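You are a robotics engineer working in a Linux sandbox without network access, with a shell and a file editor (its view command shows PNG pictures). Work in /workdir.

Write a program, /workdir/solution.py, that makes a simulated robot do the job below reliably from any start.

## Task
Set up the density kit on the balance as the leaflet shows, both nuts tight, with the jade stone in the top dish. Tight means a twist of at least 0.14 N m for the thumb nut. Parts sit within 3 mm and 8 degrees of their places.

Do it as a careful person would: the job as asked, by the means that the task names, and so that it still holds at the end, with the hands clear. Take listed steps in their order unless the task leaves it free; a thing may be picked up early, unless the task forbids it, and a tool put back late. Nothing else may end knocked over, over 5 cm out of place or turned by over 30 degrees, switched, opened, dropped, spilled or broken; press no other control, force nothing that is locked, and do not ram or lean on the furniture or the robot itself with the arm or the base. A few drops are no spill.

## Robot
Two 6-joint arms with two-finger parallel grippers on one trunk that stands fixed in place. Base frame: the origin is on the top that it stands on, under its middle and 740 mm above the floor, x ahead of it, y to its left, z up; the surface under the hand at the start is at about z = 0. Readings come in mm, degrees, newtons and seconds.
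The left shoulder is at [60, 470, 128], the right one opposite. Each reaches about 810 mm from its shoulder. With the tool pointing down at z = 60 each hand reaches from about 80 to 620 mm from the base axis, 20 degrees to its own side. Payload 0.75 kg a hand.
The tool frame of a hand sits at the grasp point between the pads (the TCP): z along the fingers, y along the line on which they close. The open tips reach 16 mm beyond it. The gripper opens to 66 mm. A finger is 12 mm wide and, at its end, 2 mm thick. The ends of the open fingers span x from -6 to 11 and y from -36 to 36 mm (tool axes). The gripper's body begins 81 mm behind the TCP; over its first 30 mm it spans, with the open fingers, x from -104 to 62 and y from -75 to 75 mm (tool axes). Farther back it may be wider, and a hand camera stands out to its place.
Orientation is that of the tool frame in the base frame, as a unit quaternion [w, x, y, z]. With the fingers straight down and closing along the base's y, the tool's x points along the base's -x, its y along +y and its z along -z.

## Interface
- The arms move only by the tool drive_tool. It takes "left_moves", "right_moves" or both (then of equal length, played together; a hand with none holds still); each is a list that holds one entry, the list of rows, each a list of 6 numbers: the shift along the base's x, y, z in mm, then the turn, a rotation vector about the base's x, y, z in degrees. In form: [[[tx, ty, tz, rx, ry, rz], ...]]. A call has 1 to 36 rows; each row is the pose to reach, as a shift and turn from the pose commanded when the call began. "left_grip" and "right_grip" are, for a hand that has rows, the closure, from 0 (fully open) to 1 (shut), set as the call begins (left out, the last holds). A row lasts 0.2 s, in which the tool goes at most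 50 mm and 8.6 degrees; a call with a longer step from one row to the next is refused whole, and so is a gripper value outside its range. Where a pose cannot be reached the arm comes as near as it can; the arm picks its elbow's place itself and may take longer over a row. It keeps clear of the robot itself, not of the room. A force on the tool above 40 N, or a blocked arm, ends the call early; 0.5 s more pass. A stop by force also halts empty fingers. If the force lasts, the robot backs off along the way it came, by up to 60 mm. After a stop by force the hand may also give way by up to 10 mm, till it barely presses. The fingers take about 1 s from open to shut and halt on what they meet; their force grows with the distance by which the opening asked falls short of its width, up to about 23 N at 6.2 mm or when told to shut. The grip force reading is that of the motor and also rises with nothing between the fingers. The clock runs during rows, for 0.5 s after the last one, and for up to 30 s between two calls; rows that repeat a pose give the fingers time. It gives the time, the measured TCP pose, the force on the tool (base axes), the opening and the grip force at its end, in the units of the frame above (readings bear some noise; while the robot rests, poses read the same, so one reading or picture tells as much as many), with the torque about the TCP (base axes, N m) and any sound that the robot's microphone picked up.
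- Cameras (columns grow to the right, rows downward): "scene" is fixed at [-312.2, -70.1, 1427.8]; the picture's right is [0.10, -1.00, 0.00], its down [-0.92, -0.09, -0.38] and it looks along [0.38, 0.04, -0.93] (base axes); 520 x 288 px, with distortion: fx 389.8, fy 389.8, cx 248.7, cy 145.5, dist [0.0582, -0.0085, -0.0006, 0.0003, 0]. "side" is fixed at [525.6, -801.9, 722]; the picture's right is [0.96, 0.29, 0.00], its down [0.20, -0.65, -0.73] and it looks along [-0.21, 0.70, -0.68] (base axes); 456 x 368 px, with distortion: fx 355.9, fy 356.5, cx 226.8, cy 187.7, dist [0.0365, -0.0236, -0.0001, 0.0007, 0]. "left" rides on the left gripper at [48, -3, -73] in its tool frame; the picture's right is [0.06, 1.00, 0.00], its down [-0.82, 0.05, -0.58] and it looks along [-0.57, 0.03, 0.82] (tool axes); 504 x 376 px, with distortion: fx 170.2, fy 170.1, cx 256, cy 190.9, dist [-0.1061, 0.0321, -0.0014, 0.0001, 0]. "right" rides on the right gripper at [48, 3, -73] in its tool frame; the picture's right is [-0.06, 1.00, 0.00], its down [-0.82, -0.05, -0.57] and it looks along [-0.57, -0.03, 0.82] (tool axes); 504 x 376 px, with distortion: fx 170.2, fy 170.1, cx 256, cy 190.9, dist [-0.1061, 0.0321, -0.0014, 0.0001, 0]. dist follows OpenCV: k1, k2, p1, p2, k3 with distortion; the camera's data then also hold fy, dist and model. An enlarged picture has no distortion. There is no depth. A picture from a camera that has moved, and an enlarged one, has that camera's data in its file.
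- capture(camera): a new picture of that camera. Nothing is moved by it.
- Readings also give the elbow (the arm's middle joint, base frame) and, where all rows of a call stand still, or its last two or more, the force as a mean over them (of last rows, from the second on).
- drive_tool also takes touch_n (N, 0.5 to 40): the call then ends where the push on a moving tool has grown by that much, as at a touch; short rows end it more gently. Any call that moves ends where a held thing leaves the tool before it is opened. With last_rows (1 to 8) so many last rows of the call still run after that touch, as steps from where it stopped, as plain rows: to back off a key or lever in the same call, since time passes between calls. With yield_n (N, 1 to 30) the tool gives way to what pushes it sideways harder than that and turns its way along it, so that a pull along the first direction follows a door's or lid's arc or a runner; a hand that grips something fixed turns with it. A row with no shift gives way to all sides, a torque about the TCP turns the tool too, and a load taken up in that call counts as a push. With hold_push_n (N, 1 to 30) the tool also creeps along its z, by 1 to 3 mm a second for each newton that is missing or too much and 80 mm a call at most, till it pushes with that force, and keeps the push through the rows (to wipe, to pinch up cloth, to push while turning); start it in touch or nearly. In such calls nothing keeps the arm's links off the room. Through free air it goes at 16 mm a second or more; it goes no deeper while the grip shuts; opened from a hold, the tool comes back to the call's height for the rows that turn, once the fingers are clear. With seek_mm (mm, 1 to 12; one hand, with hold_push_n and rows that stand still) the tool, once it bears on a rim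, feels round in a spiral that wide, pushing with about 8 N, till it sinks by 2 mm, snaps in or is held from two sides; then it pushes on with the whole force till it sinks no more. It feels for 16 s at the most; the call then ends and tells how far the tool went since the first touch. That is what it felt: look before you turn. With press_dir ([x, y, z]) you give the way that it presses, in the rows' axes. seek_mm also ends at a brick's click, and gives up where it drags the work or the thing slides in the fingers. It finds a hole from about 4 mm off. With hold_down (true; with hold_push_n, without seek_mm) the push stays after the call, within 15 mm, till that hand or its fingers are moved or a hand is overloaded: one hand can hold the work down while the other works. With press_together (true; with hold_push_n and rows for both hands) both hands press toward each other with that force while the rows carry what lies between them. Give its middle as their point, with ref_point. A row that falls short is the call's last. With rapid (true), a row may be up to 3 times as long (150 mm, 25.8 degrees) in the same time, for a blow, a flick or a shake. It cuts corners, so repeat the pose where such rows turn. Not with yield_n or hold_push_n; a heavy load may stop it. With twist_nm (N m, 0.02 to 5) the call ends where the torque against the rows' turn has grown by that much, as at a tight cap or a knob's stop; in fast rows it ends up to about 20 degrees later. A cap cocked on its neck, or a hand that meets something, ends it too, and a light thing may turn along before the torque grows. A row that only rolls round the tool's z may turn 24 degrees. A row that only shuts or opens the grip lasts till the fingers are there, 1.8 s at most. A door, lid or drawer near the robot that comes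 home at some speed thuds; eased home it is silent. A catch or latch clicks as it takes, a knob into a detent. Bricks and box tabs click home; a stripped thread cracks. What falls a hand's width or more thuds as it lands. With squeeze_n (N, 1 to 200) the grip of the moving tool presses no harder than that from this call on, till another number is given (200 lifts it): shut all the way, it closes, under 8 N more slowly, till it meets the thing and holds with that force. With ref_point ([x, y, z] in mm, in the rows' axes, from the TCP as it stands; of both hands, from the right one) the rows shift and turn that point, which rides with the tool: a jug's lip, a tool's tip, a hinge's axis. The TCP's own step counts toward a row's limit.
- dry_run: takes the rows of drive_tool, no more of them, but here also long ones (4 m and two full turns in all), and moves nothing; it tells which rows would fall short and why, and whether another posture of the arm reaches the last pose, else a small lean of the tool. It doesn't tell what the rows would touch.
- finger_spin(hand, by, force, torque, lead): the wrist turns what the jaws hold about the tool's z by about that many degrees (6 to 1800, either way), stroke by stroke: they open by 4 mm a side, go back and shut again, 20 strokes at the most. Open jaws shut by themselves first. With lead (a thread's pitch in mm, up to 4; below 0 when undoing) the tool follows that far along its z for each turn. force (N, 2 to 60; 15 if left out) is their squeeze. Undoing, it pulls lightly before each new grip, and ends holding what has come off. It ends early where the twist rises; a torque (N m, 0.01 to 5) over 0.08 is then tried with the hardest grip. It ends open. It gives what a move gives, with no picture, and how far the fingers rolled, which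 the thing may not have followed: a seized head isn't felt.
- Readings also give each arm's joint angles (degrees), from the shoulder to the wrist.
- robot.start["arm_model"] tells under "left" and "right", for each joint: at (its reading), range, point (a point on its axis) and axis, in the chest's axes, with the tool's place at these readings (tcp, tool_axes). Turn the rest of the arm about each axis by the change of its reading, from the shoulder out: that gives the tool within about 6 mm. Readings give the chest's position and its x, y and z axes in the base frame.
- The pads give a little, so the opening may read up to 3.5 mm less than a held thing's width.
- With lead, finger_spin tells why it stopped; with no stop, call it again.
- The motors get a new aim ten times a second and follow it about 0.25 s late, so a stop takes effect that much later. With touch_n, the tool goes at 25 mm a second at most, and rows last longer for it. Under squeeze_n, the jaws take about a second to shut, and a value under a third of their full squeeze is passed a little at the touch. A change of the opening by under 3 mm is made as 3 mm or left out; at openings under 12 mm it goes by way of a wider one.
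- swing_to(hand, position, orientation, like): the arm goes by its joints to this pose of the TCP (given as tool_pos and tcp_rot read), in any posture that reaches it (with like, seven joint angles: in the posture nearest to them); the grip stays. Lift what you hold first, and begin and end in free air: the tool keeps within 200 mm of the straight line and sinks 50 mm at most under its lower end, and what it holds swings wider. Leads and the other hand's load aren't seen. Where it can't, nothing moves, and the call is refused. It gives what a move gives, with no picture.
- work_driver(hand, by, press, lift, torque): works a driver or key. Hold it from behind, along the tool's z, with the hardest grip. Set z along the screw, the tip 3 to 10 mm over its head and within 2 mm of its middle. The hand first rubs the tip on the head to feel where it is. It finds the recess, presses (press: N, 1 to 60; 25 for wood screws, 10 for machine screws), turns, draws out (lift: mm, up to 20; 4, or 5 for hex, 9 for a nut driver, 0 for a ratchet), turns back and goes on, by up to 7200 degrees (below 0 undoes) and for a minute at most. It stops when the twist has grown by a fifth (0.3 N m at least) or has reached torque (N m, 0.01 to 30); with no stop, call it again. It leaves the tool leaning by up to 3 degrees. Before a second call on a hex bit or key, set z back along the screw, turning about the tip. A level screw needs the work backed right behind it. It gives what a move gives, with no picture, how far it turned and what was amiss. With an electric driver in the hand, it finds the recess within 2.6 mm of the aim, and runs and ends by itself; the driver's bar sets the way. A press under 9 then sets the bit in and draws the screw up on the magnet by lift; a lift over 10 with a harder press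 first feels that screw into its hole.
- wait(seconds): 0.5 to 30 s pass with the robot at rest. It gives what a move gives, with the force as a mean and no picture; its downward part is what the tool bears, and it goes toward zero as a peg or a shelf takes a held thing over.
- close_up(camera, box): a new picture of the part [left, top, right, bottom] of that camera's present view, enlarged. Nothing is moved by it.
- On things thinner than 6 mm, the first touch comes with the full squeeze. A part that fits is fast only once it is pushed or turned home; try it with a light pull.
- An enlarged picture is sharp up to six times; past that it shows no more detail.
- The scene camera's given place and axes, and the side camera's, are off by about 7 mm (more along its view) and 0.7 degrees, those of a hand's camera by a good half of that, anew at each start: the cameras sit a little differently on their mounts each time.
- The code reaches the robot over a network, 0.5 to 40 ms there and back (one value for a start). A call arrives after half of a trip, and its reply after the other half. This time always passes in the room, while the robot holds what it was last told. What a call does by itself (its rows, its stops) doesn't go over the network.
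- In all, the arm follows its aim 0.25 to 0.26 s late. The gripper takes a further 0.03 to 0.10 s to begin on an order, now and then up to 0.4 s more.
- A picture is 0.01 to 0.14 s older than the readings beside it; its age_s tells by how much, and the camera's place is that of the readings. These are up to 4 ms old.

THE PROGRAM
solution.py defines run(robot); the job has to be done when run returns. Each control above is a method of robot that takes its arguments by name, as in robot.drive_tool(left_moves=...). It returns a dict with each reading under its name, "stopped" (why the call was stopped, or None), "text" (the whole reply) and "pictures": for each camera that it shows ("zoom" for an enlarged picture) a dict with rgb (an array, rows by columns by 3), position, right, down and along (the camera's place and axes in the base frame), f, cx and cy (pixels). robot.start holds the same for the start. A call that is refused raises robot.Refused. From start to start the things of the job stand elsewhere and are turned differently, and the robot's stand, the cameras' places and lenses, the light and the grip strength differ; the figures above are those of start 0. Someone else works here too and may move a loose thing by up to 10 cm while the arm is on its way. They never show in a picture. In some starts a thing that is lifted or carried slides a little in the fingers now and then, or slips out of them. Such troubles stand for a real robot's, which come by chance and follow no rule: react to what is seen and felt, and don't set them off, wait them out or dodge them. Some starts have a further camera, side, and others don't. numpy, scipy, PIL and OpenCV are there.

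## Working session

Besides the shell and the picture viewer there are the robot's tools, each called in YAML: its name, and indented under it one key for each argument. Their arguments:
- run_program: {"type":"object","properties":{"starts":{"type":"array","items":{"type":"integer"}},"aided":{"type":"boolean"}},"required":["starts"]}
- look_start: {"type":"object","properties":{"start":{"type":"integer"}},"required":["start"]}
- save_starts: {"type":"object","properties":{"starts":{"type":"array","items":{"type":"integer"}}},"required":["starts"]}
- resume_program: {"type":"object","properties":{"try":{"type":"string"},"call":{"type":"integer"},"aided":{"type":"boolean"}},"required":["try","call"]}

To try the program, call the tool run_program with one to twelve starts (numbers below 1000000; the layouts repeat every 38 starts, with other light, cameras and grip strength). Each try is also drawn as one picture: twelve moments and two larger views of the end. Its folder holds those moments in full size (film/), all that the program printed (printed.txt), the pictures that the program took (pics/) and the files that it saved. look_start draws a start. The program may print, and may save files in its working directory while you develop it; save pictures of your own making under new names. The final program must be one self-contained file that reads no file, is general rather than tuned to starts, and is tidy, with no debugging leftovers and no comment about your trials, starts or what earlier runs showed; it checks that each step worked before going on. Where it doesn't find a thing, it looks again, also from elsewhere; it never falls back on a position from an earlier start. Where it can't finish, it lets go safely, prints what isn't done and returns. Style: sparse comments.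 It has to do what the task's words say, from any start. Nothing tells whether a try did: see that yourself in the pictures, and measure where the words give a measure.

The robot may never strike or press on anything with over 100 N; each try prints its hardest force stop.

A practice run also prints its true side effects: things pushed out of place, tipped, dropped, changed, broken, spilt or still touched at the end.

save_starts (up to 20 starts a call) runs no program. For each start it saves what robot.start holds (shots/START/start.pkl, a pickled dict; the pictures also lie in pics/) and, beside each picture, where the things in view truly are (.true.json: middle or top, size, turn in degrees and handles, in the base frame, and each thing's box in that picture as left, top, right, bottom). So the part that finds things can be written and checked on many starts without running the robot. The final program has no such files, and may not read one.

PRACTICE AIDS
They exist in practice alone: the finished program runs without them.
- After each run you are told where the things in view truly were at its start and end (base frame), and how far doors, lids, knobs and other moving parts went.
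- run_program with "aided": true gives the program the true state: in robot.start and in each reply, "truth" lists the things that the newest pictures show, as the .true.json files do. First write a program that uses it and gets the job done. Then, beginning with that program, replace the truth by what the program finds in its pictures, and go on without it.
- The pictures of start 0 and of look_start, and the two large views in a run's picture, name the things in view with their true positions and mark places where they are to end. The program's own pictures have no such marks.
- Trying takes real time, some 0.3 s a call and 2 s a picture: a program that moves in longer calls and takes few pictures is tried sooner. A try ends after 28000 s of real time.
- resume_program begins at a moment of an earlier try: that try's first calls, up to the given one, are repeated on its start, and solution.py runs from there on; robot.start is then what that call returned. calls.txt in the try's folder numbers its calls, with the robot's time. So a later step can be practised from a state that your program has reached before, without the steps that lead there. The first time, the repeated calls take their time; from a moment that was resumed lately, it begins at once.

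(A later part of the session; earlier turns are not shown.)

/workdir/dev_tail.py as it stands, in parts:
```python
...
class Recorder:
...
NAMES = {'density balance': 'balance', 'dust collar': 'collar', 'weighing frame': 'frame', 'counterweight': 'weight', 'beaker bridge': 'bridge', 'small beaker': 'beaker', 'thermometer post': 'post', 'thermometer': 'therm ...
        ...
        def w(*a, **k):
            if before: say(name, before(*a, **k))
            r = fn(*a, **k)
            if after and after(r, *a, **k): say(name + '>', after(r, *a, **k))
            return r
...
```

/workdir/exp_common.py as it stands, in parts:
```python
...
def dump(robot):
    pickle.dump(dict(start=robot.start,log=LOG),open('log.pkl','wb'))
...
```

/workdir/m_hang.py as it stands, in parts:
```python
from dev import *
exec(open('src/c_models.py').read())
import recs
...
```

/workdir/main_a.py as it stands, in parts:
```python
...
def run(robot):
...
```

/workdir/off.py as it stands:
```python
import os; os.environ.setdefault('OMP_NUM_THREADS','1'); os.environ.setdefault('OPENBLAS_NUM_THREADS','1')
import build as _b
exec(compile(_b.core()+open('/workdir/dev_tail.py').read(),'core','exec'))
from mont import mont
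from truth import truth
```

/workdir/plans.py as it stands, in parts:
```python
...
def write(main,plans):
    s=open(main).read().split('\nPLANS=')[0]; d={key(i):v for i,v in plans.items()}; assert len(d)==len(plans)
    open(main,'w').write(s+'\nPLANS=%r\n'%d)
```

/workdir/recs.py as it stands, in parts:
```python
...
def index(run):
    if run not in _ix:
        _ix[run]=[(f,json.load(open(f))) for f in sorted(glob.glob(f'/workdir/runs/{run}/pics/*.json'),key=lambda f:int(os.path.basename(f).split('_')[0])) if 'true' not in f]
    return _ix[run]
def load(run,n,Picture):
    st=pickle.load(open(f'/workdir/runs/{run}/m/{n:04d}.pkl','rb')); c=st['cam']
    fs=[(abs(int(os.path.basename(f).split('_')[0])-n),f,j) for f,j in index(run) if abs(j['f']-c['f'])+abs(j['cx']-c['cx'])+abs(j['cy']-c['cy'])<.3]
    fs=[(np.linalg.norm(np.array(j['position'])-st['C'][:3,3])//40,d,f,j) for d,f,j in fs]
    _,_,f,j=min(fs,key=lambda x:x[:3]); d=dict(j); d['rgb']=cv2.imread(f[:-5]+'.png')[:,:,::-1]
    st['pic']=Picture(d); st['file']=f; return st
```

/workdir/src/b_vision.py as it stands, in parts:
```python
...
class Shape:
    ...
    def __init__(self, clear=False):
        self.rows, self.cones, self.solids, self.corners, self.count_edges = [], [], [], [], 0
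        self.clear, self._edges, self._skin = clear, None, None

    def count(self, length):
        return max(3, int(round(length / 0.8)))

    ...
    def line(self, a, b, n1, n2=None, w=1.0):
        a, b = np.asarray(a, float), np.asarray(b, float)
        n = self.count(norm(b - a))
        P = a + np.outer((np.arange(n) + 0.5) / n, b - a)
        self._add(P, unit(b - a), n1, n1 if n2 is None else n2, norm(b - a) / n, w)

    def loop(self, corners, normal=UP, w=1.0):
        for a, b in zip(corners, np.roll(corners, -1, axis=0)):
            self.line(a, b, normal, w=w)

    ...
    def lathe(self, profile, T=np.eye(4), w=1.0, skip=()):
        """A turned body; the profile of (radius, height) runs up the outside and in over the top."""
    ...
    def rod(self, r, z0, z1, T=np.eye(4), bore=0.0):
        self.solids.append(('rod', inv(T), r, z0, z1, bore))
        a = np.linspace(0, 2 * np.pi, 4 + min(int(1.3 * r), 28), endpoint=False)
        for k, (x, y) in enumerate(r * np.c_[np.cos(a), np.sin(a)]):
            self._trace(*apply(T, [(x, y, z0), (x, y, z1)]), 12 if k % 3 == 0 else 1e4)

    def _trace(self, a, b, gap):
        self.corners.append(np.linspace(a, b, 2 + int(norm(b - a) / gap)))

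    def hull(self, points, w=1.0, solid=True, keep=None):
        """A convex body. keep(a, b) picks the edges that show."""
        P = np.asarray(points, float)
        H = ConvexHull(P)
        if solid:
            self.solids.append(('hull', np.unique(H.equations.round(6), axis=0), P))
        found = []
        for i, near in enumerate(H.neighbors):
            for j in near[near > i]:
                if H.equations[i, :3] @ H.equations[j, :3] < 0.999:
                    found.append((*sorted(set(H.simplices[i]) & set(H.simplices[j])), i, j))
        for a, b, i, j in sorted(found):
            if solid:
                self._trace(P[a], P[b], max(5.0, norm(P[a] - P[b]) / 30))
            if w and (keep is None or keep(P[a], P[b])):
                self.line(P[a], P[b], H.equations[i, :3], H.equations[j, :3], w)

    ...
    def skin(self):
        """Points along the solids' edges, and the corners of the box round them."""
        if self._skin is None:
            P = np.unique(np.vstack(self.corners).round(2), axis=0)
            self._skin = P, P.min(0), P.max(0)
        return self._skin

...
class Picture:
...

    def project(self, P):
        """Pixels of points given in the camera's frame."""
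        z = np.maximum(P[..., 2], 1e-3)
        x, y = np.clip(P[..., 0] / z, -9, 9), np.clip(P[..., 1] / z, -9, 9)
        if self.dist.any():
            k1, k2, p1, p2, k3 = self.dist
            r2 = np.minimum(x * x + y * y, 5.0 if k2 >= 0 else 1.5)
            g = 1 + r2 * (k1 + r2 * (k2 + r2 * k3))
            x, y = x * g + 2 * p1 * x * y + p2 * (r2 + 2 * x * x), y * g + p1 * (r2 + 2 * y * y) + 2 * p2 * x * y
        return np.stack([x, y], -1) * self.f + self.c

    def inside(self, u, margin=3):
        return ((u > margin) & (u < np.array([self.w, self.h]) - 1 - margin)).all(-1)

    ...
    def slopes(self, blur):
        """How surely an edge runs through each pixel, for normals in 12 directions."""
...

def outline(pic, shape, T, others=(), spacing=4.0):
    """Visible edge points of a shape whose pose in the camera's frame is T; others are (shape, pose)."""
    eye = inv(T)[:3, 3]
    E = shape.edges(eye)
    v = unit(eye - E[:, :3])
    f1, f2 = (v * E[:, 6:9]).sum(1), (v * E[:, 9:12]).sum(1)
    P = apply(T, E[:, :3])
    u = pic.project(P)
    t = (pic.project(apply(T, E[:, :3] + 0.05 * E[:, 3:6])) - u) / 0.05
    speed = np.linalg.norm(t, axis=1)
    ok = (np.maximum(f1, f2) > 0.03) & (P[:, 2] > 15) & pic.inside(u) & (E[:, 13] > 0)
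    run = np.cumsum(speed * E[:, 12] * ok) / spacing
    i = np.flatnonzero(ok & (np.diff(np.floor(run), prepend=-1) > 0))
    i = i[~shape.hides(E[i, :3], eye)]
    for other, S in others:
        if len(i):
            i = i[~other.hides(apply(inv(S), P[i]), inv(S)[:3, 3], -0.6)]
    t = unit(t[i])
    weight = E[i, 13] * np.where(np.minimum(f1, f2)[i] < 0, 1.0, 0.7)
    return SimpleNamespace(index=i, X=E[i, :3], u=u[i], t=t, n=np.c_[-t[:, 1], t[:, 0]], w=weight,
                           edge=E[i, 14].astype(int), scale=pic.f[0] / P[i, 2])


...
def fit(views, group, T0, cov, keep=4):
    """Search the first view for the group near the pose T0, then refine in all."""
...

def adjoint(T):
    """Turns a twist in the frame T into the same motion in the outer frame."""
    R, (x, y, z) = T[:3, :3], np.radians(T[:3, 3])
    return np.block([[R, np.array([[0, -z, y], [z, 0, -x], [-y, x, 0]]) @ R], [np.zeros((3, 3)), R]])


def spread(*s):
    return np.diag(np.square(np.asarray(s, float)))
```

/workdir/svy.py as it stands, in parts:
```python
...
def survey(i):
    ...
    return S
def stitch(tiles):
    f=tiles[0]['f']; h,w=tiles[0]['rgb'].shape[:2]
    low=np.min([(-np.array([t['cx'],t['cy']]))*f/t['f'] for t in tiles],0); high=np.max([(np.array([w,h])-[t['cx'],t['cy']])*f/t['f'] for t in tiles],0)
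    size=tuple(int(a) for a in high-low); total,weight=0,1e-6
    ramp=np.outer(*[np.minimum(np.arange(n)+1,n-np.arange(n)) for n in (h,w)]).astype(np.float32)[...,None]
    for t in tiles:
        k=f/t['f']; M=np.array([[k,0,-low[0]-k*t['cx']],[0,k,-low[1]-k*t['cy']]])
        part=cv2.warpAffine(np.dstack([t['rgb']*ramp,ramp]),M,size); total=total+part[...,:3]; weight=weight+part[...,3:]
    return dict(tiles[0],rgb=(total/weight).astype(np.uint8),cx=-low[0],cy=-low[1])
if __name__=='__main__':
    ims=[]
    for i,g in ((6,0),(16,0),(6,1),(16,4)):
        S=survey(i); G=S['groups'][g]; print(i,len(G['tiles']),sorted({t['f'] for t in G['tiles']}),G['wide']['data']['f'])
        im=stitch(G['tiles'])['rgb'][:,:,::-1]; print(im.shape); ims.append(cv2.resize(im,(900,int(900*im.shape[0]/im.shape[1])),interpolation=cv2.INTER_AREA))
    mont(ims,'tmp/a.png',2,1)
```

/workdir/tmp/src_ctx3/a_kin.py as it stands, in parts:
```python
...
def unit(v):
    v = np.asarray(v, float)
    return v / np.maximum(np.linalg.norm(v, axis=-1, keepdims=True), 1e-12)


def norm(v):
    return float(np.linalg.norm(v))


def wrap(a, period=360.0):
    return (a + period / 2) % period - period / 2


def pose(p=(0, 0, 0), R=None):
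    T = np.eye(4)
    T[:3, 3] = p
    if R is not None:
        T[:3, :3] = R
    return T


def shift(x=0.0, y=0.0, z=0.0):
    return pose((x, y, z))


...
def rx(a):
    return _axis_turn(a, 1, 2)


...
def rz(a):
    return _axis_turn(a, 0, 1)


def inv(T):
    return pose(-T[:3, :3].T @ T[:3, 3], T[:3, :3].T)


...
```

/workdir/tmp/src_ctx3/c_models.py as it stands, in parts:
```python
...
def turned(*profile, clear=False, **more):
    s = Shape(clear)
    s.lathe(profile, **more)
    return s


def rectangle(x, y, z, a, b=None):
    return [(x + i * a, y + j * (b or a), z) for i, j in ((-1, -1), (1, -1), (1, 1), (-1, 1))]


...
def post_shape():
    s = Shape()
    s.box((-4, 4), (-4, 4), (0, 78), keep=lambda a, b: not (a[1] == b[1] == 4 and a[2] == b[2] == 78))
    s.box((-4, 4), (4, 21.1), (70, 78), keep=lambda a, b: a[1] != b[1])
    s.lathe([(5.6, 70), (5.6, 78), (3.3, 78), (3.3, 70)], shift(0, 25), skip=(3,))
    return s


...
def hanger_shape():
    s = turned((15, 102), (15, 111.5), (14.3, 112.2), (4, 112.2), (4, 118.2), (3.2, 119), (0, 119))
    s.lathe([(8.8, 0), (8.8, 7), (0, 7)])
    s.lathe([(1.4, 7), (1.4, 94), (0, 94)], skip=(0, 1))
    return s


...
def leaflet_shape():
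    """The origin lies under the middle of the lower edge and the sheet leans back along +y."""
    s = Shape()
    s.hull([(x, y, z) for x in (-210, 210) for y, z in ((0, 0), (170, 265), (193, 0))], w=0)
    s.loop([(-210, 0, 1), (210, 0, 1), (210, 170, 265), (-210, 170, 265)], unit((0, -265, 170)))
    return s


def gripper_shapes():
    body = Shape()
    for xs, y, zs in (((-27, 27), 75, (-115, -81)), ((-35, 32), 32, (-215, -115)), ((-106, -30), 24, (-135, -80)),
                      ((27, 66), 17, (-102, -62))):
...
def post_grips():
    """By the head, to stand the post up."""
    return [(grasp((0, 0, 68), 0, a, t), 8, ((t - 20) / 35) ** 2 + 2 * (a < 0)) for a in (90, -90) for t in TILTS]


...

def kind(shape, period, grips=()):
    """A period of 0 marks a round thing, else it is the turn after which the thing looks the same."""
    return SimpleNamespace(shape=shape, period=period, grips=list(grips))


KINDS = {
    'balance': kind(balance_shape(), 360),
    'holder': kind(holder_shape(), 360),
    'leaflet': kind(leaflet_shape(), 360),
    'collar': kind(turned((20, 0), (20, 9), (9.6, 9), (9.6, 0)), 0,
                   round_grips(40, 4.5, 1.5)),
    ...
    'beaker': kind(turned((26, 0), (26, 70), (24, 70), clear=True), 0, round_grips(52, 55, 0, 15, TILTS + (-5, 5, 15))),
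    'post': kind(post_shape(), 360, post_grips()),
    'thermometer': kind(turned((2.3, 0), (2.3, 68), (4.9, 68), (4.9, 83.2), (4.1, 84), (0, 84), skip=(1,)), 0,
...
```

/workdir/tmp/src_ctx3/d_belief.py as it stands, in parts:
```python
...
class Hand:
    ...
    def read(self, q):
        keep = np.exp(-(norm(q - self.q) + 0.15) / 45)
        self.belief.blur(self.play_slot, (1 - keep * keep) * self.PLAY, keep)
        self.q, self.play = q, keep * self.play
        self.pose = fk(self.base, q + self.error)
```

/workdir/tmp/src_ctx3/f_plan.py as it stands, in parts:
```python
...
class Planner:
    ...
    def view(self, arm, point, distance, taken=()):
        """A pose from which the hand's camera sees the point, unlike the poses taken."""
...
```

View /workdir/tmp/a.png

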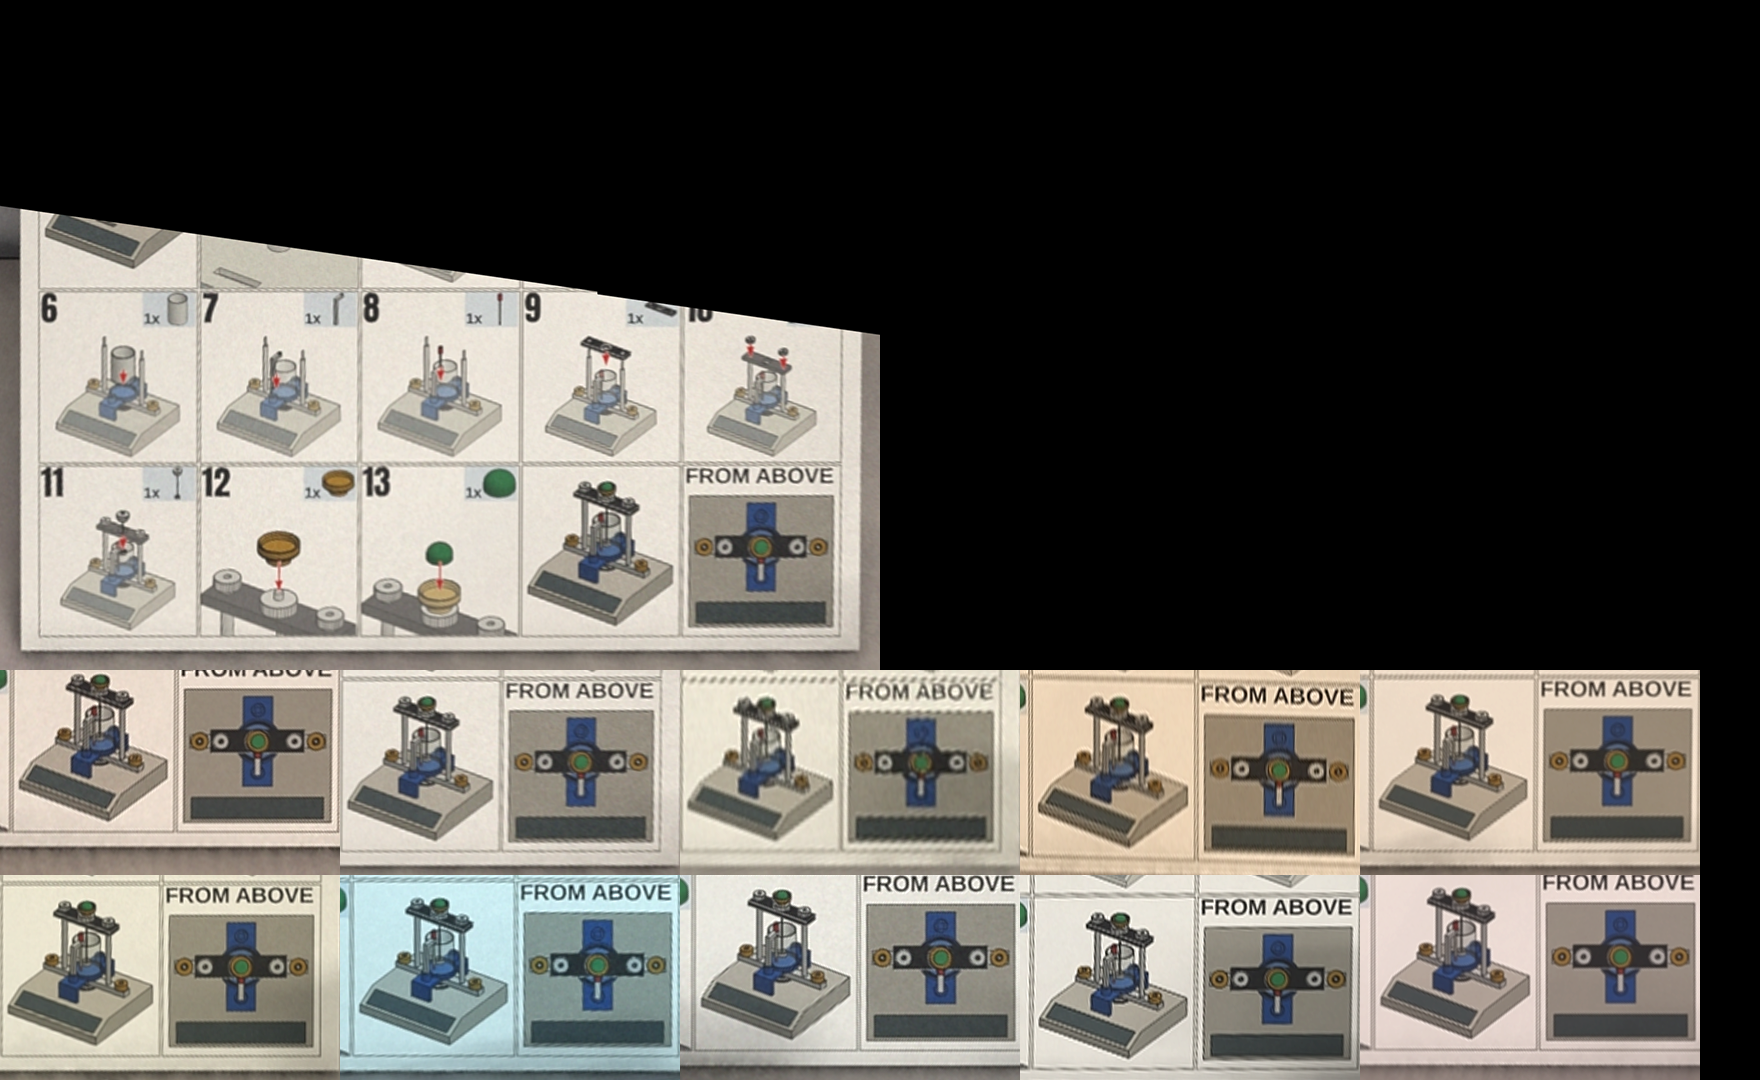

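```bash
cd /workdir; cp -r src tmp/src_ctx4; python3 - <<'E'
import re
def sub(f,a,b,n=1):
    s=open(f).read(); assert s.count(a)>=1,(f,a); open(f,'w').write(s.replace(a,b) if n==0 else s.replace(a,b,n))
M='src/c_models.py'
sub(M,'''    s = turned((15, 102), (15, 111.5), (14.3, 112.2), (4, 112.2), (4, 118.2), (3.2, 119), (0, 119))
    s.lathe([(8.8, 0), (8.8, 7), (0, 7)])
    s.lathe([(1.4, 7), (1.4, 94), (0, 94)], skip=(0, 1))
''','''    s = turned((15, 102), (15, 111.5), (14.5, 112), (4, 112), (4, 118), (3, 119), (0, 119))
    s.lathe([(11, 95.2), (11, 102)], skip=(1,))
    s.lathe([(9.08, -0.2), (9.08, 6.3), (7.5, 6.3), (7.5, 2)], skip=(3,))
    s.lathe([(1.5, 2), (1.5, 94), (0, 94)], skip=(0, 1))
''')
sub(M,'''    s.hull([(x, y, z) for x in (-210, 210) for y, z in ((0, 0), (170, 265), (193, 0))], w=0)
    s.loop([(-210, 0, 1), (210, 0, 1), (210, 170, 265), (-210, 170, 265)], unit((0, -265, 170)))
''','''    s.hull([(x, y, z) for x in (-210, 210) for y, z in ((0, 0), (170, 265), (193, 0))], w=0)
    sheet = shift(z=1) @ rx(57.2)
    for x, y, a, b in ((0, 157, 210, 157), (160.2, 44.5, 36.2, 33)):
        s.loop(apply(sheet, rectangle(x, y, 0, a, b)), sheet[:3, 2])
    rules = [((x, 7, 0), (x, 266, 0)) for x in np.linspace(-120.3, 120.3, 4)]
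    for ends in rules + [((-200, y, 0), (200, y, 0)) for y in (93, 180)]:
        s.line(*apply(sheet, ends), sheet[:3, 2], w=0.5)
''')
sub(M,'''def kind(shape, period, grips=()):
    """A period of 0 marks a round thing, else it is the turn after which the thing looks the same."""
    return SimpleNamespace(shape=shape, period=period, grips=list(grips))
''','''def kind(shape, period, grips=(), rests=(np.eye(4),)):
    """A period of 0 marks a round thing, else it is the turn after which the thing looks the same."""
    return SimpleNamespace(shape=shape, period=period, grips=list(grips), rests=list(rests))


POST_RESTS = [shift(0, 39, 4) @ rx(90)] + [shift(12 * k, 39, 4) @ rx(88.8) @ rz(90 * k) for k in (-1, 1)]
''')
sub(M,"kind(post_shape(), 360, post_grips())","kind(post_shape(), 360, post_grips(), POST_RESTS)")
V='src/b_vision.py'
sub(V,"self.rows, self.cones, self.solids, self.corners, self.count_edges = [], [], [], [], 0","self.rows, self.cones, self.solids, self.blocks, self.corners, self.count_edges = [], [], [], [], [], 0")
sub(V,'''        for k, (x, y) in enumerate(r * np.c_[np.cos(a), np.sin(a)]):
            self._trace(*apply(T, [(x, y, z0), (x, y, z1)]), 12 if k % 3 == 0 else 1e4)
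''','''        sides = [apply(T, [(x, y, z0), (x, y, z1)]) for x, y in r * np.c_[np.cos(a), np.sin(a)]]
        self.blocks.append(np.vstack(sides))
        for k, ends in enumerate(sides):
            self._trace(*ends, 12 if k % 3 == 0 else 1e4)
''')
sub(V,"            self.solids.append(('hull', np.unique(H.equations.round(6), axis=0), P))\n","            self.solids.append(('hull', np.unique(H.equations.round(6), axis=0)))\n            self.blocks.append(P)\n")
sub(V,'''    def project(self, P):''','''    def cover(self, parts):
        """The pixels that the shapes, at their poses in the camera's frame, fill."""
        mask = np.zeros((self.h, self.w), np.uint8)
        for shape, T in parts:
            for P in (apply(T, block) for block in shape.blocks):
                if P[:, 2].min() > 5:
                    cv2.fillConvexPoly(mask, cv2.convexHull(np.round(self.project(P)).astype(np.int32)), 1)
        return mask

    def project(self, P):''')
sub(V,'''def outline(pic, shape''','''def stitch(tiles):
    """One picture from enlarged parts of the same view."""
    f, (h, w) = tiles[0]['f'], tiles[0]['rgb'].shape[:2]
    spans = np.vstack([(np.array([(0, 0), (w, h)]) - (t['cx'], t['cy'])) * f / t['f'] for t in tiles])
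    low, size = spans.min(0), tuple(int(n) for n in np.ptp(spans, axis=0))
    ramp = np.outer(*[np.minimum(np.arange(n) + 1, n - np.arange(n)) for n in (h, w)]).astype(np.float32)[..., None]
    total = 0
    for t in tiles:
        k = f / t['f']
        M = np.c_[k * np.eye(2), -low - k * np.array([t['cx'], t['cy']])]
        total = total + cv2.warpAffine(np.dstack([t['rgb'] * ramp, ramp]), M, size)
    return dict(tiles[0], rgb=(total[..., :3] / (total[..., 3:] + 1e-6)).astype(np.uint8), cx=-low[0], cy=-low[1])


def outline(pic, shape''')
sub(V,'''def adjoint(T):''','''def scan(pic, C, shape, rest, yaws, area, free, keep):
    """Poses, within an area of the table, at which the shape's outline lies best on edges among the free pixels."""
    P = apply(rest, shape.skin()[0])
    radius, B = np.hypot(P[:, 0], P[:, 1]).max(), inv(C)
    scale = pic.f[0] / norm(np.r_[np.mean(area, 0), 0] - C[:3, 3])
    blur = int(np.clip(radius * scale / 25, 1, 5))
    step, maps = (1.2 + 1.3 * blur) / scale, pic.slopes(blur) * free
    yaws = np.arange(*yaws, np.degrees(1.3 * step / radius)) if yaws[1] > yaws[0] else [0]
    cuts = [np.array_split(np.arange(a, b, step), int(np.ceil((b - a) / (0.3 * C[2, 3])))) for a, b in zip(*area)]
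    found = []
    for xs, ys in ((xs, ys) for xs in cuts[0] for ys in cuts[1]):
        spots = np.stack(np.meshgrid(xs, ys, [0]), -1).reshape(-1, 3)
        spots = spots[pic.inside(pic.project(apply(B, spots)), -radius * scale / 2)]
        for yaw in yaws if len(spots) else ():
            middle = spots[np.linalg.norm(spots - spots.mean(0), axis=1).argmin()]
            T = B @ pose(middle) @ rz(yaw) @ rest
            o = outline(pic, shape, T, spacing=max(4, radius * scale / 7))
            if len(o.w) < 10:
                continue
            way = np.round(np.degrees(np.arctan2(o.n[:, 1], o.n[:, 0])) / 15).astype(int) % 12
            u = pic.project((apply(T, o.X) + ((spots - middle) @ B[:3, :3].T)[:, None]).astype(np.float32))
            u = (u + 0.5).astype(np.int32)
            got = maps[way, np.clip(u[..., 1], 0, pic.h - 1), np.clip(u[..., 0], 0, pic.w - 1)]
            score = (got * pic.inside(u, 2)) @ o.w / (o.w.sum() + 5)
            for _ in range(keep if len(yaws) == 1 else 2):
                b = score.argmax()
                found.append((score[b], spots[b], yaw))
                score[np.linalg.norm(spots - spots[b], axis=1) < 4 * step] = -9
    out = []
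    for score, p, yaw in sorted(found, key=lambda f: -f[0]):
        if len(out) < keep and all(norm(p - q) + radius * np.radians(abs(wrap(yaw - a))) > 4 * step for q, a in out):
            out.append((p, yaw))
    return [pose(p) @ rz(yaw) @ rest for p, yaw in out], step, np.degrees(step / radius)


def adjoint(T):''')
E
cat > t_det0.py <<'E'
from svy import *
import time
ORDER=['balance','leaflet','holder','frame','bridge','bar','beaker','post','collar','dish','jade','weight','nut']
def true_list(S):
    out=[]
    for t in S['truth']:
        n=NAMES[t['name']]; c=np.array(t['centre'],float)
        if not any(m==n and norm(c-d)<15 for m,d,_ in out): out.append((n,c,t))
    return out
def centre(kind,T):
    P=apply(T,kind.shape.skin()[0]); lo,hi=kind.shape.skin()[1:]; return apply(T,(lo+hi)/2)
rows=[]
for i in map(int,sys.argv[2:]):
    S=survey(i); TR=true_list(S); t0=time.time()
    pic=Picture(stitch(S['groups'][0]['tiles'])); C=pic.given; known=[]
    for name in ORDER:
        K=KINDS[name]; free=1-cv2.dilate(pic.cover([(s,inv(C)@T) for s,T in known]),np.ones((5,5),np.uint8)); fits=[]
        for rest in K.rests:
            area=((380,-260),(720,260)) if name=='leaflet' else ((-20,-540),(620,540))
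            Ts,step,dy=scan(pic,C,K.shape,rest,(-120,-60) if name=='leaflet' else (0,K.period),area,free,5 if K.period else 8)
            for T in Ts:
                A=adjoint(inv(T)@pose(T[:3,3])); cov=A@spread(step/2+3,step/2+3,12,.8,.8,dy/1.5 if K.period else .01)@A.T
                f=fit([(pic,C,known)],[(K.shape,np.eye(4))],T,cov,2)
                if f and f.count>10: fits.append(f)
        fits.sort(key=lambda f:-(f.score-.004*f.odd)); got=[]
        for f in fits:
            c=centre(K,f.T); d=min([(norm((c-x)[:2]),m) for m,x,_ in TR if m not in('hanger','thermometer')],default=(999,''))
            ok=d[0]<45 and d[1]==name or name=='leaflet' and f is fits[0]
            if any(norm(c-g)<14 for g in got): continue
            got.append(c)
            inner=cv2.erode(pic.cover([(K.shape,inv(C)@f.T)]),np.ones((3,3),np.uint8))*free
            k=int(6*pic.f[0]/norm(f.T[:3,3]-C[:3,3])); ring=(cv2.dilate(inner,np.ones((4*k+1,)*2,np.uint8))-cv2.dilate(inner,np.ones((2*k+1,)*2,np.uint8)))*free
            L=np.log(pic.rgb[inner>0]+8.); Rr=np.log(pic.rgb[ring>0]+8.); 
            u=pic.project(apply(inv(C),np.mgrid[20:520:20,-440:441:20,0:1].reshape(3,-1).T)); u=u[pic.inside(u)].astype(int); tab=np.median(np.log(pic.rgb[u[:,1],u[:,0]]+8.),0)
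            if len(L)>3 and len(Rr)>3:
                a,b=np.median(L,0)-np.median(Rr,0),np.median(Rr,0)-tab
                rows.append(dict(i=i,name=name,ok=ok,near=d,score=f.score,count=f.count,odd=f.odd,a=a,b=b,c=c,T=f.T,rank=len(got)))
            if ok and sum(s is K.shape for s,_ in known)<1+(name in('nut','weight')): 
                known.append((K.shape,f.T))
                if name=='holder': known+=[(KINDS['hanger'].shape,f.T@shift(52,-6,26)),(KINDS['thermometer'].shape,f.T@shift(-5,-6,60))]
    print(i,'%.0fs'%(time.time()-t0),'missing',[n for n in ORDER if sum(s is KINDS[n].shape for s,_ in known)<1+(n in('nut','weight'))],flush=True)
pickle.dump(rows,open(f'tmp/det{sys.argv[1]}.pkl','wb'))
E
(timeout 560 python3 t_det0.py 0 0 1 2 3 4 5 6 7 8 9 > tmp/d0.txt 2>&1 & timeout 560 python3 t_det0.py 1 10 11 12 13 14 15 16 17 18 19 > tmp/d1.txt 2>&1; wait); cat tmp/d0.txt tmp/d1.txt
```

```text
0 164s missing ['jade']
1 164s missing []
2 167s missing []
10 169s missing []
11 155s missing []
12 195s missing []
```

```bash
cd /workdir; timeout 500 python3 -c "
import cProfile,pstats,sys
sys.argv=['x','9','3']
cProfile.run(open('t_det0.py').read(),'tmp/p.out')
pstats.Stats('tmp/p.out').sort_stats('tottime').print_stats(9)" | cut -c1-130 | grep -v '^$' | tail -14
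```

```text
Thu Dec 31 00:44:01 2026    tmp/p.out
         4685134 function calls (4667114 primitive calls) in 164.583 seconds
   Ordered by: internal time
   List reduced from 2390 to 9 due to restriction <9>
   ncalls  tottime  percall  cumtime  percall filename:lineno(function)
       15   63.247    4.216  156.661   10.444 core:557(scan)
   222598   35.683    0.000   35.683    0.000 {method 'reduce' of 'numpy.ufunc' objects}
    18462   29.782    0.002   32.756    0.002 core:352(project)
    11050   13.239    0.001   45.173    0.004 core:363(inside)
    26661    3.965    0.000    3.965    0.000 {method 'astype' of 'numpy.ndarray' objects}
      108    1.174    0.011    3.500    0.032 core:370(slopes)
    10831    1.011    0.000    1.697    0.000 core:259(hides)
```

```bash
cd /workdir; cat > ed.py <<'E'
def sub(f,a,b,n=1):
    f=f if '.' in f else __import__('glob').glob(f'/workdir/src/{f}_*.py')[0]
    s=open(f).read(); assert s.count(a)>=1,(f,a); open(f,'w').write(s.replace(a,b) if n==0 else s.replace(a,b,n))
def between(f,a,b,new):
    """Replace from the text a up to (not including) the text b."""
    f=f if '.' in f else __import__('glob').glob(f'/workdir/src/{f}_*.py')[0]
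    s=open(f).read(); i=s.index(a); j=len(s) if b is None else s.index(b,i+1); open(f,'w').write(s[:i]+new+s[j:])
E
python3 - <<'E'
from ed import *
between('b','def scan(','def adjoint(T)','''def scan(pic, C, shape, rest, yaws, area, free, keep):
    """Poses, within an area of the table, at which the shape's outline lies best on edges among the free pixels."""
    P = apply(rest, shape.skin()[0])
    radius, B = np.hypot(P[:, 0], P[:, 1]).max(), inv(C)
    scale = pic.f[0] / norm(np.r_[np.mean(area, 0), 0] - C[:3, 3])
    blur = int(np.clip(radius * scale / 20, 1, 5))
    step = (1.2 + 1.5 * blur) / scale
    maps = np.pad(pic.slopes(blur) * free, ((0, 0), (1, 1), (0, 0))).reshape(-1, pic.w)
    yaws = np.arange(*yaws, np.degrees(1.4 * step / radius)) if yaws[1] > yaws[0] else [0]
    cell = min(0.3 * C[2, 3], 150 * step)
    cuts = [np.array_split(np.arange(a, b, step), int(np.ceil((b - a) / cell))) for a, b in zip(*area)]
    found = []
    for xs, ys in ((xs, ys) for xs in cuts[0] for ys in cuts[1]):
        spots = np.stack(np.meshgrid(xs, ys, [0]), -1).reshape(-1, 3)
        spots = spots[pic.inside(pic.project(apply(B, spots)), -radius * scale / 2)]
        if not len(spots):
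            continue
        middle = spots[np.linalg.norm(spots - spots.mean(0), axis=1).argmin()]
        D = (B[:3, :3] @ (spots - middle).T).astype(np.float32)
        for yaw in yaws:
            T = B @ pose(middle) @ rz(yaw) @ rest
            o = outline(pic, shape, T, spacing=max(4, radius * scale / 7))
            if len(o.w) < 10:
                continue
            x, y, z = apply(T, o.X).T.astype(np.float32)[:, :, None] + D[:, None]
            way = np.round(np.degrees(np.arctan2(o.n[:, 1:], o.n[:, :1])) / 15) % 12
            z = float(pic.f[0]) / np.maximum(z, 1)
            rows = np.clip(y * z + float(pic.c[1] + 1), 0, pic.h + 1) + (way * (pic.h + 2)).astype(np.float32)
            got = cv2.remap(maps, x * z + float(pic.c[0]), rows, cv2.INTER_NEAREST)
            score = (o.w / (o.w.sum() + 5)).astype(np.float32) @ got
            for _ in range(keep if len(yaws) == 1 else 2):
                b = score.argmax()
                found.append((score[b], spots[b], yaw))
                score[np.hypot(spots[:, 0] - spots[b, 0], spots[:, 1] - spots[b, 1]) < 4 * step] = -9
    out = []
    for score, p, yaw in sorted(found, key=lambda f: -f[0]):
        if len(out) < keep and all(norm(p - q) + radius * np.radians(abs(wrap(yaw - a))) > 4 * step for q, a in out):
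            out.append((p, yaw))
    return [pose(p) @ rz(yaw) @ rest for p, yaw in out], step, np.degrees(step / radius)


''')
E
(timeout 570 python3 t_det0.py 0 0 1 2 3 4 5 6 7 8 9 > tmp/d0.txt 2>&1 & timeout 570 python3 t_det0.py 1 10 11 12 13 14 15 16 17 18 19 > tmp/d1.txt 2>&1; wait); cat tmp/d0.txt tmp/d1.txt
```

```text
0 13s missing ['jade']
1 20s missing []
2 24s missing []
3 23s missing ['jade']
4 14s missing ['jade']
5 22s missing ['post', 'jade']
6 15s missing ['jade']
7 25s missing []
8 25s missing ['nut']
9 22s missing []
10 24s missing []
11 22s missing []
12 27s missing []
13 21s missing []
14 21s missing []
15 28s missing ['jade']
16 21s missing ['jade', 'nut']
17 27s missing []
18 21s missing ['jade']
19 23s missing []
```

```bash
cd /workdir; python3 - <<'E'
import pickle,numpy as np
np.set_printoptions(precision=2,suppress=True,linewidth=200)
R=pickle.load(open('tmp/det0.pkl','rb'))+pickle.load(open('tmp/det1.pkl','rb'))
def feat(v): return np.array([v.mean(),v[0]-v[1],v[2]-v[1]])
for n in ['balance','leaflet','holder','frame','bridge','bar','beaker','post','collar','dish','jade','weight','nut']:
    T=[r for r in R if r['name']==n and r['ok']]; F=[r for r in R if r['name']==n and not r['ok']]
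    best={}
    for r in T:
        k=(r['i'],round(r['near'][0]/1000),tuple(np.round(r['c'][:2]/150)) if n in('nut','weight') else 0); best.setdefault(k,r)
    T=list(best.values()); s=np.sort([r['score'] for r in T]); A=np.array([feat(r['a']) for r in T]); B=np.array([feat(r['b']) for r in T])
    print('%-8s n%d score'%(n,len(T)),s[:3],'%.2f'%np.median(s),'a',A.min(0),A.max(0),'b',B.min(0),B.max(0))
    for r in sorted(F,key=lambda r:-r['score'])[:3]: print('      false',r['i'],'%.2f n%d'%(r['score'],r['count']),r['near'][1] if r['near'][0]<45 else r['c'].round(0),feat(r['a']),feat(r['b']))
E
```

```text
balance  n20 score [0.72 0.72 0.73] 0.75 a [ 0.42 -0.06 -0.  ] [ 0.53 -0.03  0.02] b [-0.2  -0.03 -0.02] [0.05 0.01 0.01]
      false 13 0.54 n641 [380. -62.  47.] [ 0.53 -0.02  0.02] [-0.14 -0.02 -0.02]
      false 14 0.53 n656 [333. -51.  37.] [ 0.49 -0.05 -0.  ] [-0.1   0.01  0.02]
      false 16 0.52 n746 [ 192. -219.   31.] [ 0.44 -0.05  0.02] [ 0.03 -0.01  0.01]
leaflet  n20 score [0.5  0.52 0.55] 0.63 a [ 0.28 -0.05 -0.01] [ 0.52 -0.02  0.02] b [-0.38 -0.03 -0.02] [-0.13  0.01  0.02]
      false 5 0.62 n881 [633. -13. 123.] [ 0.44 -0.04  0.02] [-0.26 -0.01 -0.01]
      false 11 0.56 n1089 [612.  62. 153.] [ 0.38 -0.04 -0.  ] [-0.23  0.01  0.01]
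      false 17 0.55 n1043 [618.   7. 150.] [ 0.45 -0.02  0.02] [-0.26 -0.02 -0.02]
holder   n20 score [0.69 0.69 0.69] 0.74 a [-0.05  0.09 -0.26] [ 0.09  0.14 -0.17] b [-0.23 -0.01 -0.02] [-0.02  0.02  0.01]
      false 17 0.47 n518 [ 407. -259.   75.] [-0.03  0.06 -0.18] [-0.13  0.01 -0.02]
      false 10 0.46 n516 [ 354. -244.   53.] [-0.02  0.09 -0.17] [-0.08 -0.01 -0.02]
      false 3 0.46 n529 [ 427. -382.   65.] [ 0.03  0.09 -0.2 ] [-0.21  0.01 -0.02]
frame    n20 score [0.6  0.62 0.62] 0.67 a [ 0.02 -0.08  0.04] [ 0.67 -0.06  0.07] b [-0.32 -0.01 -0.01] [-0.1   0.02  0.01]
      false 14 0.39 n321 [333. 102.  77.] [ 0.03 -0.03  0.  ] [-0.12  0.01 -0.  ]
      false 17 0.37 n250 [621. 213.  89.] [ 0.66 -0.03  0.  ] [-0.47 -0.01 -0.  ]
      false 6 0.37 n246 bar [-0.53 -0.04  0.05] [ 0.01 -0.02  0.  ]
bridge   n20 score [0.53 0.59 0.66] 0.70 a [-0.68 -0.78  0.44] [ 0.07 -0.63  0.66] b [-0.23 -0.02 -0.02] [0.07 0.02 0.02]
bar      n20 score [0.7  0.76 0.78] 0.81 a [-0.93 -0.08  0.05] [-0.67 -0.04  0.09] b [-0.39 -0.01 -0.01] [0.03 0.02 0.02]
      false 7 0.46 n170 [  10. -527.    5.] [-0.77  0.04 -0.01] [-0.81 -0.04  0.04]
      false 18 0.45 n192 [290.  69.   7.] [-0.42 -0.05  0.06] [-0.04 -0.01 -0.  ]
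      false 6 0.44 n134 [ 56. 509.  10.] [-0.19  0.03 -0.  ] [-0.98 -0.05  0.02]
beaker   n20 score [0.59 0.6  0.61] 0.66 a [-0.11 -0.05 -0.01] [-0.03 -0.02  0.02] b [-0.3  -0.03 -0.02] [0.15 0.02 0.02]
      false 0 0.48 n115 [-26.  71.  28.] [-0.31 -0.   -0.03] [-0.63 -0.07  0.14]
      false 4 0.45 n110 [-21. -21.  36.] [-0.25 -0.    0.06] [-0.47 -0.06  0.1 ]
      false 17 0.44 n157 [10. -6. 36.] [-0.47 -0.02  0.08] [-0.22 -0.08  0.07]
post     n19 score [0.6  0.64 0.64] 0.70 a [ 0.09 -0.07 -0.02] [0.54 0.01 0.08] b [-0.17 -0.02 -0.02] [0.17 0.01 0.02]
      false 4 0.71 n34 [426.  -7.  -3.] [-0.82 -0.   -0.02] [-0.25  0.01  0.01]
      false 8 0.59 n105 [-12. -19.  12.] [-0.04 -0.05  0.12] [-0.11 -0.06  0.04]
      false 4 0.58 n27 [444. -54.  15.] [-0.86  0.02 -0.01] [-0.26  0.01  0.  ]
collar   n20 score [0.45 0.69 0.76] 0.82 a [-0.89 -0.07 -0.02] [-0.36 -0.01  0.1 ] b [-0.17 -0.05 -0.02] [0.2  0.01 0.07]
      false 7 0.37 n75 dish [ 0.13  0.1  -0.67] [ 0.06 -0.01  0.  ]
      false 1 0.37 n84 dish [-0.78  0.21 -0.93] [-0.15 -0.   -0.02]
      false 2 0.36 n88 dish [-0.36  0.07 -0.75] [ 0.02 -0.01 -0.01]
dish     n20 score [0.58 0.59 0.59] 0.63 a [-0.79 -0.03 -1.  ] [0.46 0.23 0.  ] b [-0.25 -0.02 -0.02] [0.15 0.02 0.02]
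      false 18 0.43 n152 [ -3. -12.   9.] [-0.24 -0.03  0.03] [-0.5  -0.09  0.14]
      false 6 0.42 n113 [-7. -6. 11.] [-0.19  0.    0.03] [-0.6  -0.09  0.14]
      false 9 0.41 n160 [3. 2. 6.] [-0.22  0.02  0.01] [-0.51 -0.1   0.14]
jade     n12 score [0.64 0.65 0.66] 0.78 a [-0.34 -0.58 -0.3 ] [-0.15 -0.53 -0.26] b [-0.23 -0.03 -0.02] [0.16 0.01 0.02]
      false 18 0.94 n11 nut [ 0.54 -0.05  0.03] [ 0.14 -0.02  0.02]
      false 17 0.92 n12 nut [ 0.5  -0.08  0.08] [ 0.19 -0.03  0.01]
      false 5 0.92 n11 nut [ 0.41 -0.07  0.05] [ 0.08 -0.01  0.01]
weight   n39 score [0.68 0.69 0.69] 0.73 a [-0.68 -0.1  -0.98] [0.46 0.21 0.07] b [-0.28 -0.03 -0.03] [0.19 0.02 0.02]
      false 6 0.51 n47 nut [ 0.47 -0.06  0.07] [ 0.05 -0.01 -0.  ]
      false 5 0.51 n56 nut [ 0.37 -0.06  0.06] [ 0.09 -0.01  0.  ]
      false 11 0.49 n60 nut [ 0.2  -0.06  0.06] [ 0.03 -0.    0.  ]
nut      n36 score [0.55 0.55 0.56] 0.64 a [-0.21 -0.14 -0.02] [0.65 0.01 0.09] b [-0.31 -0.03 -0.02] [0.21 0.02 0.03]
      false 11 0.52 n67 [28.  2.  8.] [ 0.1  -0.04  0.11] [-0.41 -0.05  0.07]
      false 5 0.50 n62 jade [-0.33 -0.52 -0.28] [ 0.12 -0.02  0.01]
      false 4 0.50 n50 jade [-0.2  -0.51 -0.28] [-0.28  0.02  0.01]
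```

```bash
cd /workdir; L(){ grep -v "    fit" runs/012_start$1/log.txt | grep -E "^ *[0-9]+ +[0-9]+ " | awk "/STEP $2 /{f=1} f" | cut -c1-130 | sed 's/see_seat> (True, True)/ss/'; }; echo == 9; L 9 "(9|10)" > tmp/l9; grep -E "pick|insert" tmp/l9; wc -l tmp/l9; grep -E "swivel" tmp/l9 | sed -n '1,4p'; tail -22 tmp/l9; echo == 15; L 15 "(9|10)" > tmp/l15;  grep -E "pick|insert" tmp/l15; grep -E "swivel|see_kit" tmp/l15 | awk 'NR<=12'; tail -8 tmp/l15
```

```text
== 9
 127   306 pick left nut tilt 30 q [-60.  20. 110. -39.  53. 108.]
 138   335 insert left nut q [-63.  29.  55.  22.  77. -51.]
53 tmp/l9
 150   418 swivel> 0..105 went 105 twist 0.07 w 20.5 F [-10.1, 8.5, -5.9] 
 153   433 swivel> 105..0 went 256 twist 0.02 w 36.5 F [-4.4, 9.4, -3.8] 
 156   466 swivel> 0..105 went 105 twist 0.02 w 20.9 F [-9.7, 9.3, 0.5] 
 159   479 swivel> 105..0 went 254 twist -0.03 w 35.7 F [2.1, -2.3, 2.2] 
 177   609 swivel> 0..105 went 104 twist 0.07 w 20.5 F [-10.2, 8.6, 0.1] 
 180   623 swivel> 104..0 went 256 twist -0.02 w 36.5 F [-5.1, 11.3, -4.6] 
 181   624 see_kit> frame [ 0.07  0.5  -0.28 -0.32  1.82  0.74]
 182   629 settle> True [-0.17  1.06  0.35  0.06  0.32  0.09]
 184   660 swivel> 0..105 went 104 twist 0.07 w 20.9 F [0.4, -0.7, 3.7] 
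 187   674 swivel> 104..0 went 255 twist -0.01 w 35.7 F [-2.6, 6.6, -2.5] 
 188   675 see_kit> frame [ 0.03  0.51 -0.22 -0.42  2.36  0.65]
 188   675 settle> True [-0.67  0.69  1.13 -0.81 -0.23  0.47]
 190   705 swivel> 0..105 went 105 twist 0.05 w 20.5 F [-8.4, 8.7, -0.6] 
 193   719 swivel> 105..0 went 256 twist -0.02 w 36.5 F [-4.3, 10.0, -3.5] 
 194   720 see_kit> frame [ 0.01  0.51 -0.12 -0.52  2.77  0.56]
 195   725 settle> True [ 0.58  0.19 -1.47  0.07  0.16  0.01]
 197   750 swivel> 0..105 went 105 twist 0.11 w 20.9 F [5.8, -6.9, 9.0] 
 200   764 swivel> 105..0 went 255 twist 0.00 w 35.7 F [-5.0, 11.2, -4.5] 
 201   765 see_kit> frame [-0.07  0.51 -0.12 -0.67  3.14  0.44]
 201   765 settle> True [-0.13  0.93  0.92 -0.28 -0.05 -0.09]
 203   790 swivel> 0..105 went 105 twist 0.12 w 20.5 F [5.7, -7.3, 9.7] 
 206   799 swivel> 105..0 went 256 twist -0.04 w 36.5 F [-5.3, 10.9, -4.7] 
 207   800 see_kit> frame [-0.09  0.55 -0.14 -0.48  3.37  0.27]
 207   800 settle> True [ 1.12 -0.13  0.1  -0.37  0.43  0.25]
 208   802 Traceback (most recent call last):
 208   802 END clock 358.2 cpu 30
== 15
 138   350 pick right nut tilt 10 q [ 27.  36.  77.  -6.  75. -36.]
 158   432 pick left nut tilt 37 q [-71.  43.  71. -41.  52.  81.]
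 173   479 insert left nut q [-62.  36.  47.  32.  78. -61.]
 183   557 swivel> 0..110 went 110 twist 0.00 w 20.3 F [-10.6, 9.5, -5.0] 
 186   569 swivel> 110..0 went 250 twist 0.01 w 36.4 F [-2.2, 3.5, -0.7] 
 187   571 see_kit> frame [ 0.36  0.14 -0.81 -0.55 -0.34 -0.28]
 191   608 swivel> 0..110 went 110 twist -0.03 w 20.8 F [-8.6, 7.3, 0.3] 
 194   623 swivel> 110..0 went 250 twist -0.03 w 35.6 F [-5.9, 12.4, -3.8] 
 195   625 see_kit> frame [ 0.2   0.17 -0.8  -0.04 -2.56  0.36]
 199   663 swivel> 0..110 went 109 twist -0.00 w 20.5 F [-10.3, 9.2, -0.8] 
 202   676 swivel> 109..0 went 251 twist -0.04 w 35.6 F [-4.7, 11.0, -3.8] 
 203   677 see_kit> frame [ 0.2   0.19 -0.78 -0.1  -2.6   0.34]
 206   716 swivel> 0..110 went 109 twist 0.09 w 20.5 F [1.0, 0.4, 3.2] 
 209   731 swivel> 109..0 went 252 twist -0.05 w 36.4 F [-3.8, 9.8, -3.3] 
 210   732 see_kit> frame [ 0.17  0.22 -0.77 -0.48 -2.82  0.35]
 234   859 swivel> 110..0 went 251 twist 0.03 w 35.6 F [-4.9, 10.7, -4.5] 
 235   860 see_kit> frame [ 0.17  0.28 -0.68 -1.36 -3.16  0.02]
 237   865 settle> True [ 0.68  0.21 -0.47 -0.08  0.    0.05]
 239   885 STOPPED stopped in row 24 (left hand): the torque grew by the amount asked; the commanded pose is now the measured one
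 239   885 swivel> 0..110 went 108 twist 0.11 w 20.8 F [5.2, -3.8, 4.5] stopped in row 24 (left hand): the torque grew by the amou
 240   889 swivel> 0..5 went 5 twist 0.02 w 20.8 F [-11.6, 8.4, -6.7] 
 240   889 Traceback (most recent call last):
 240   889 END clock 437.5 cpu 44
```

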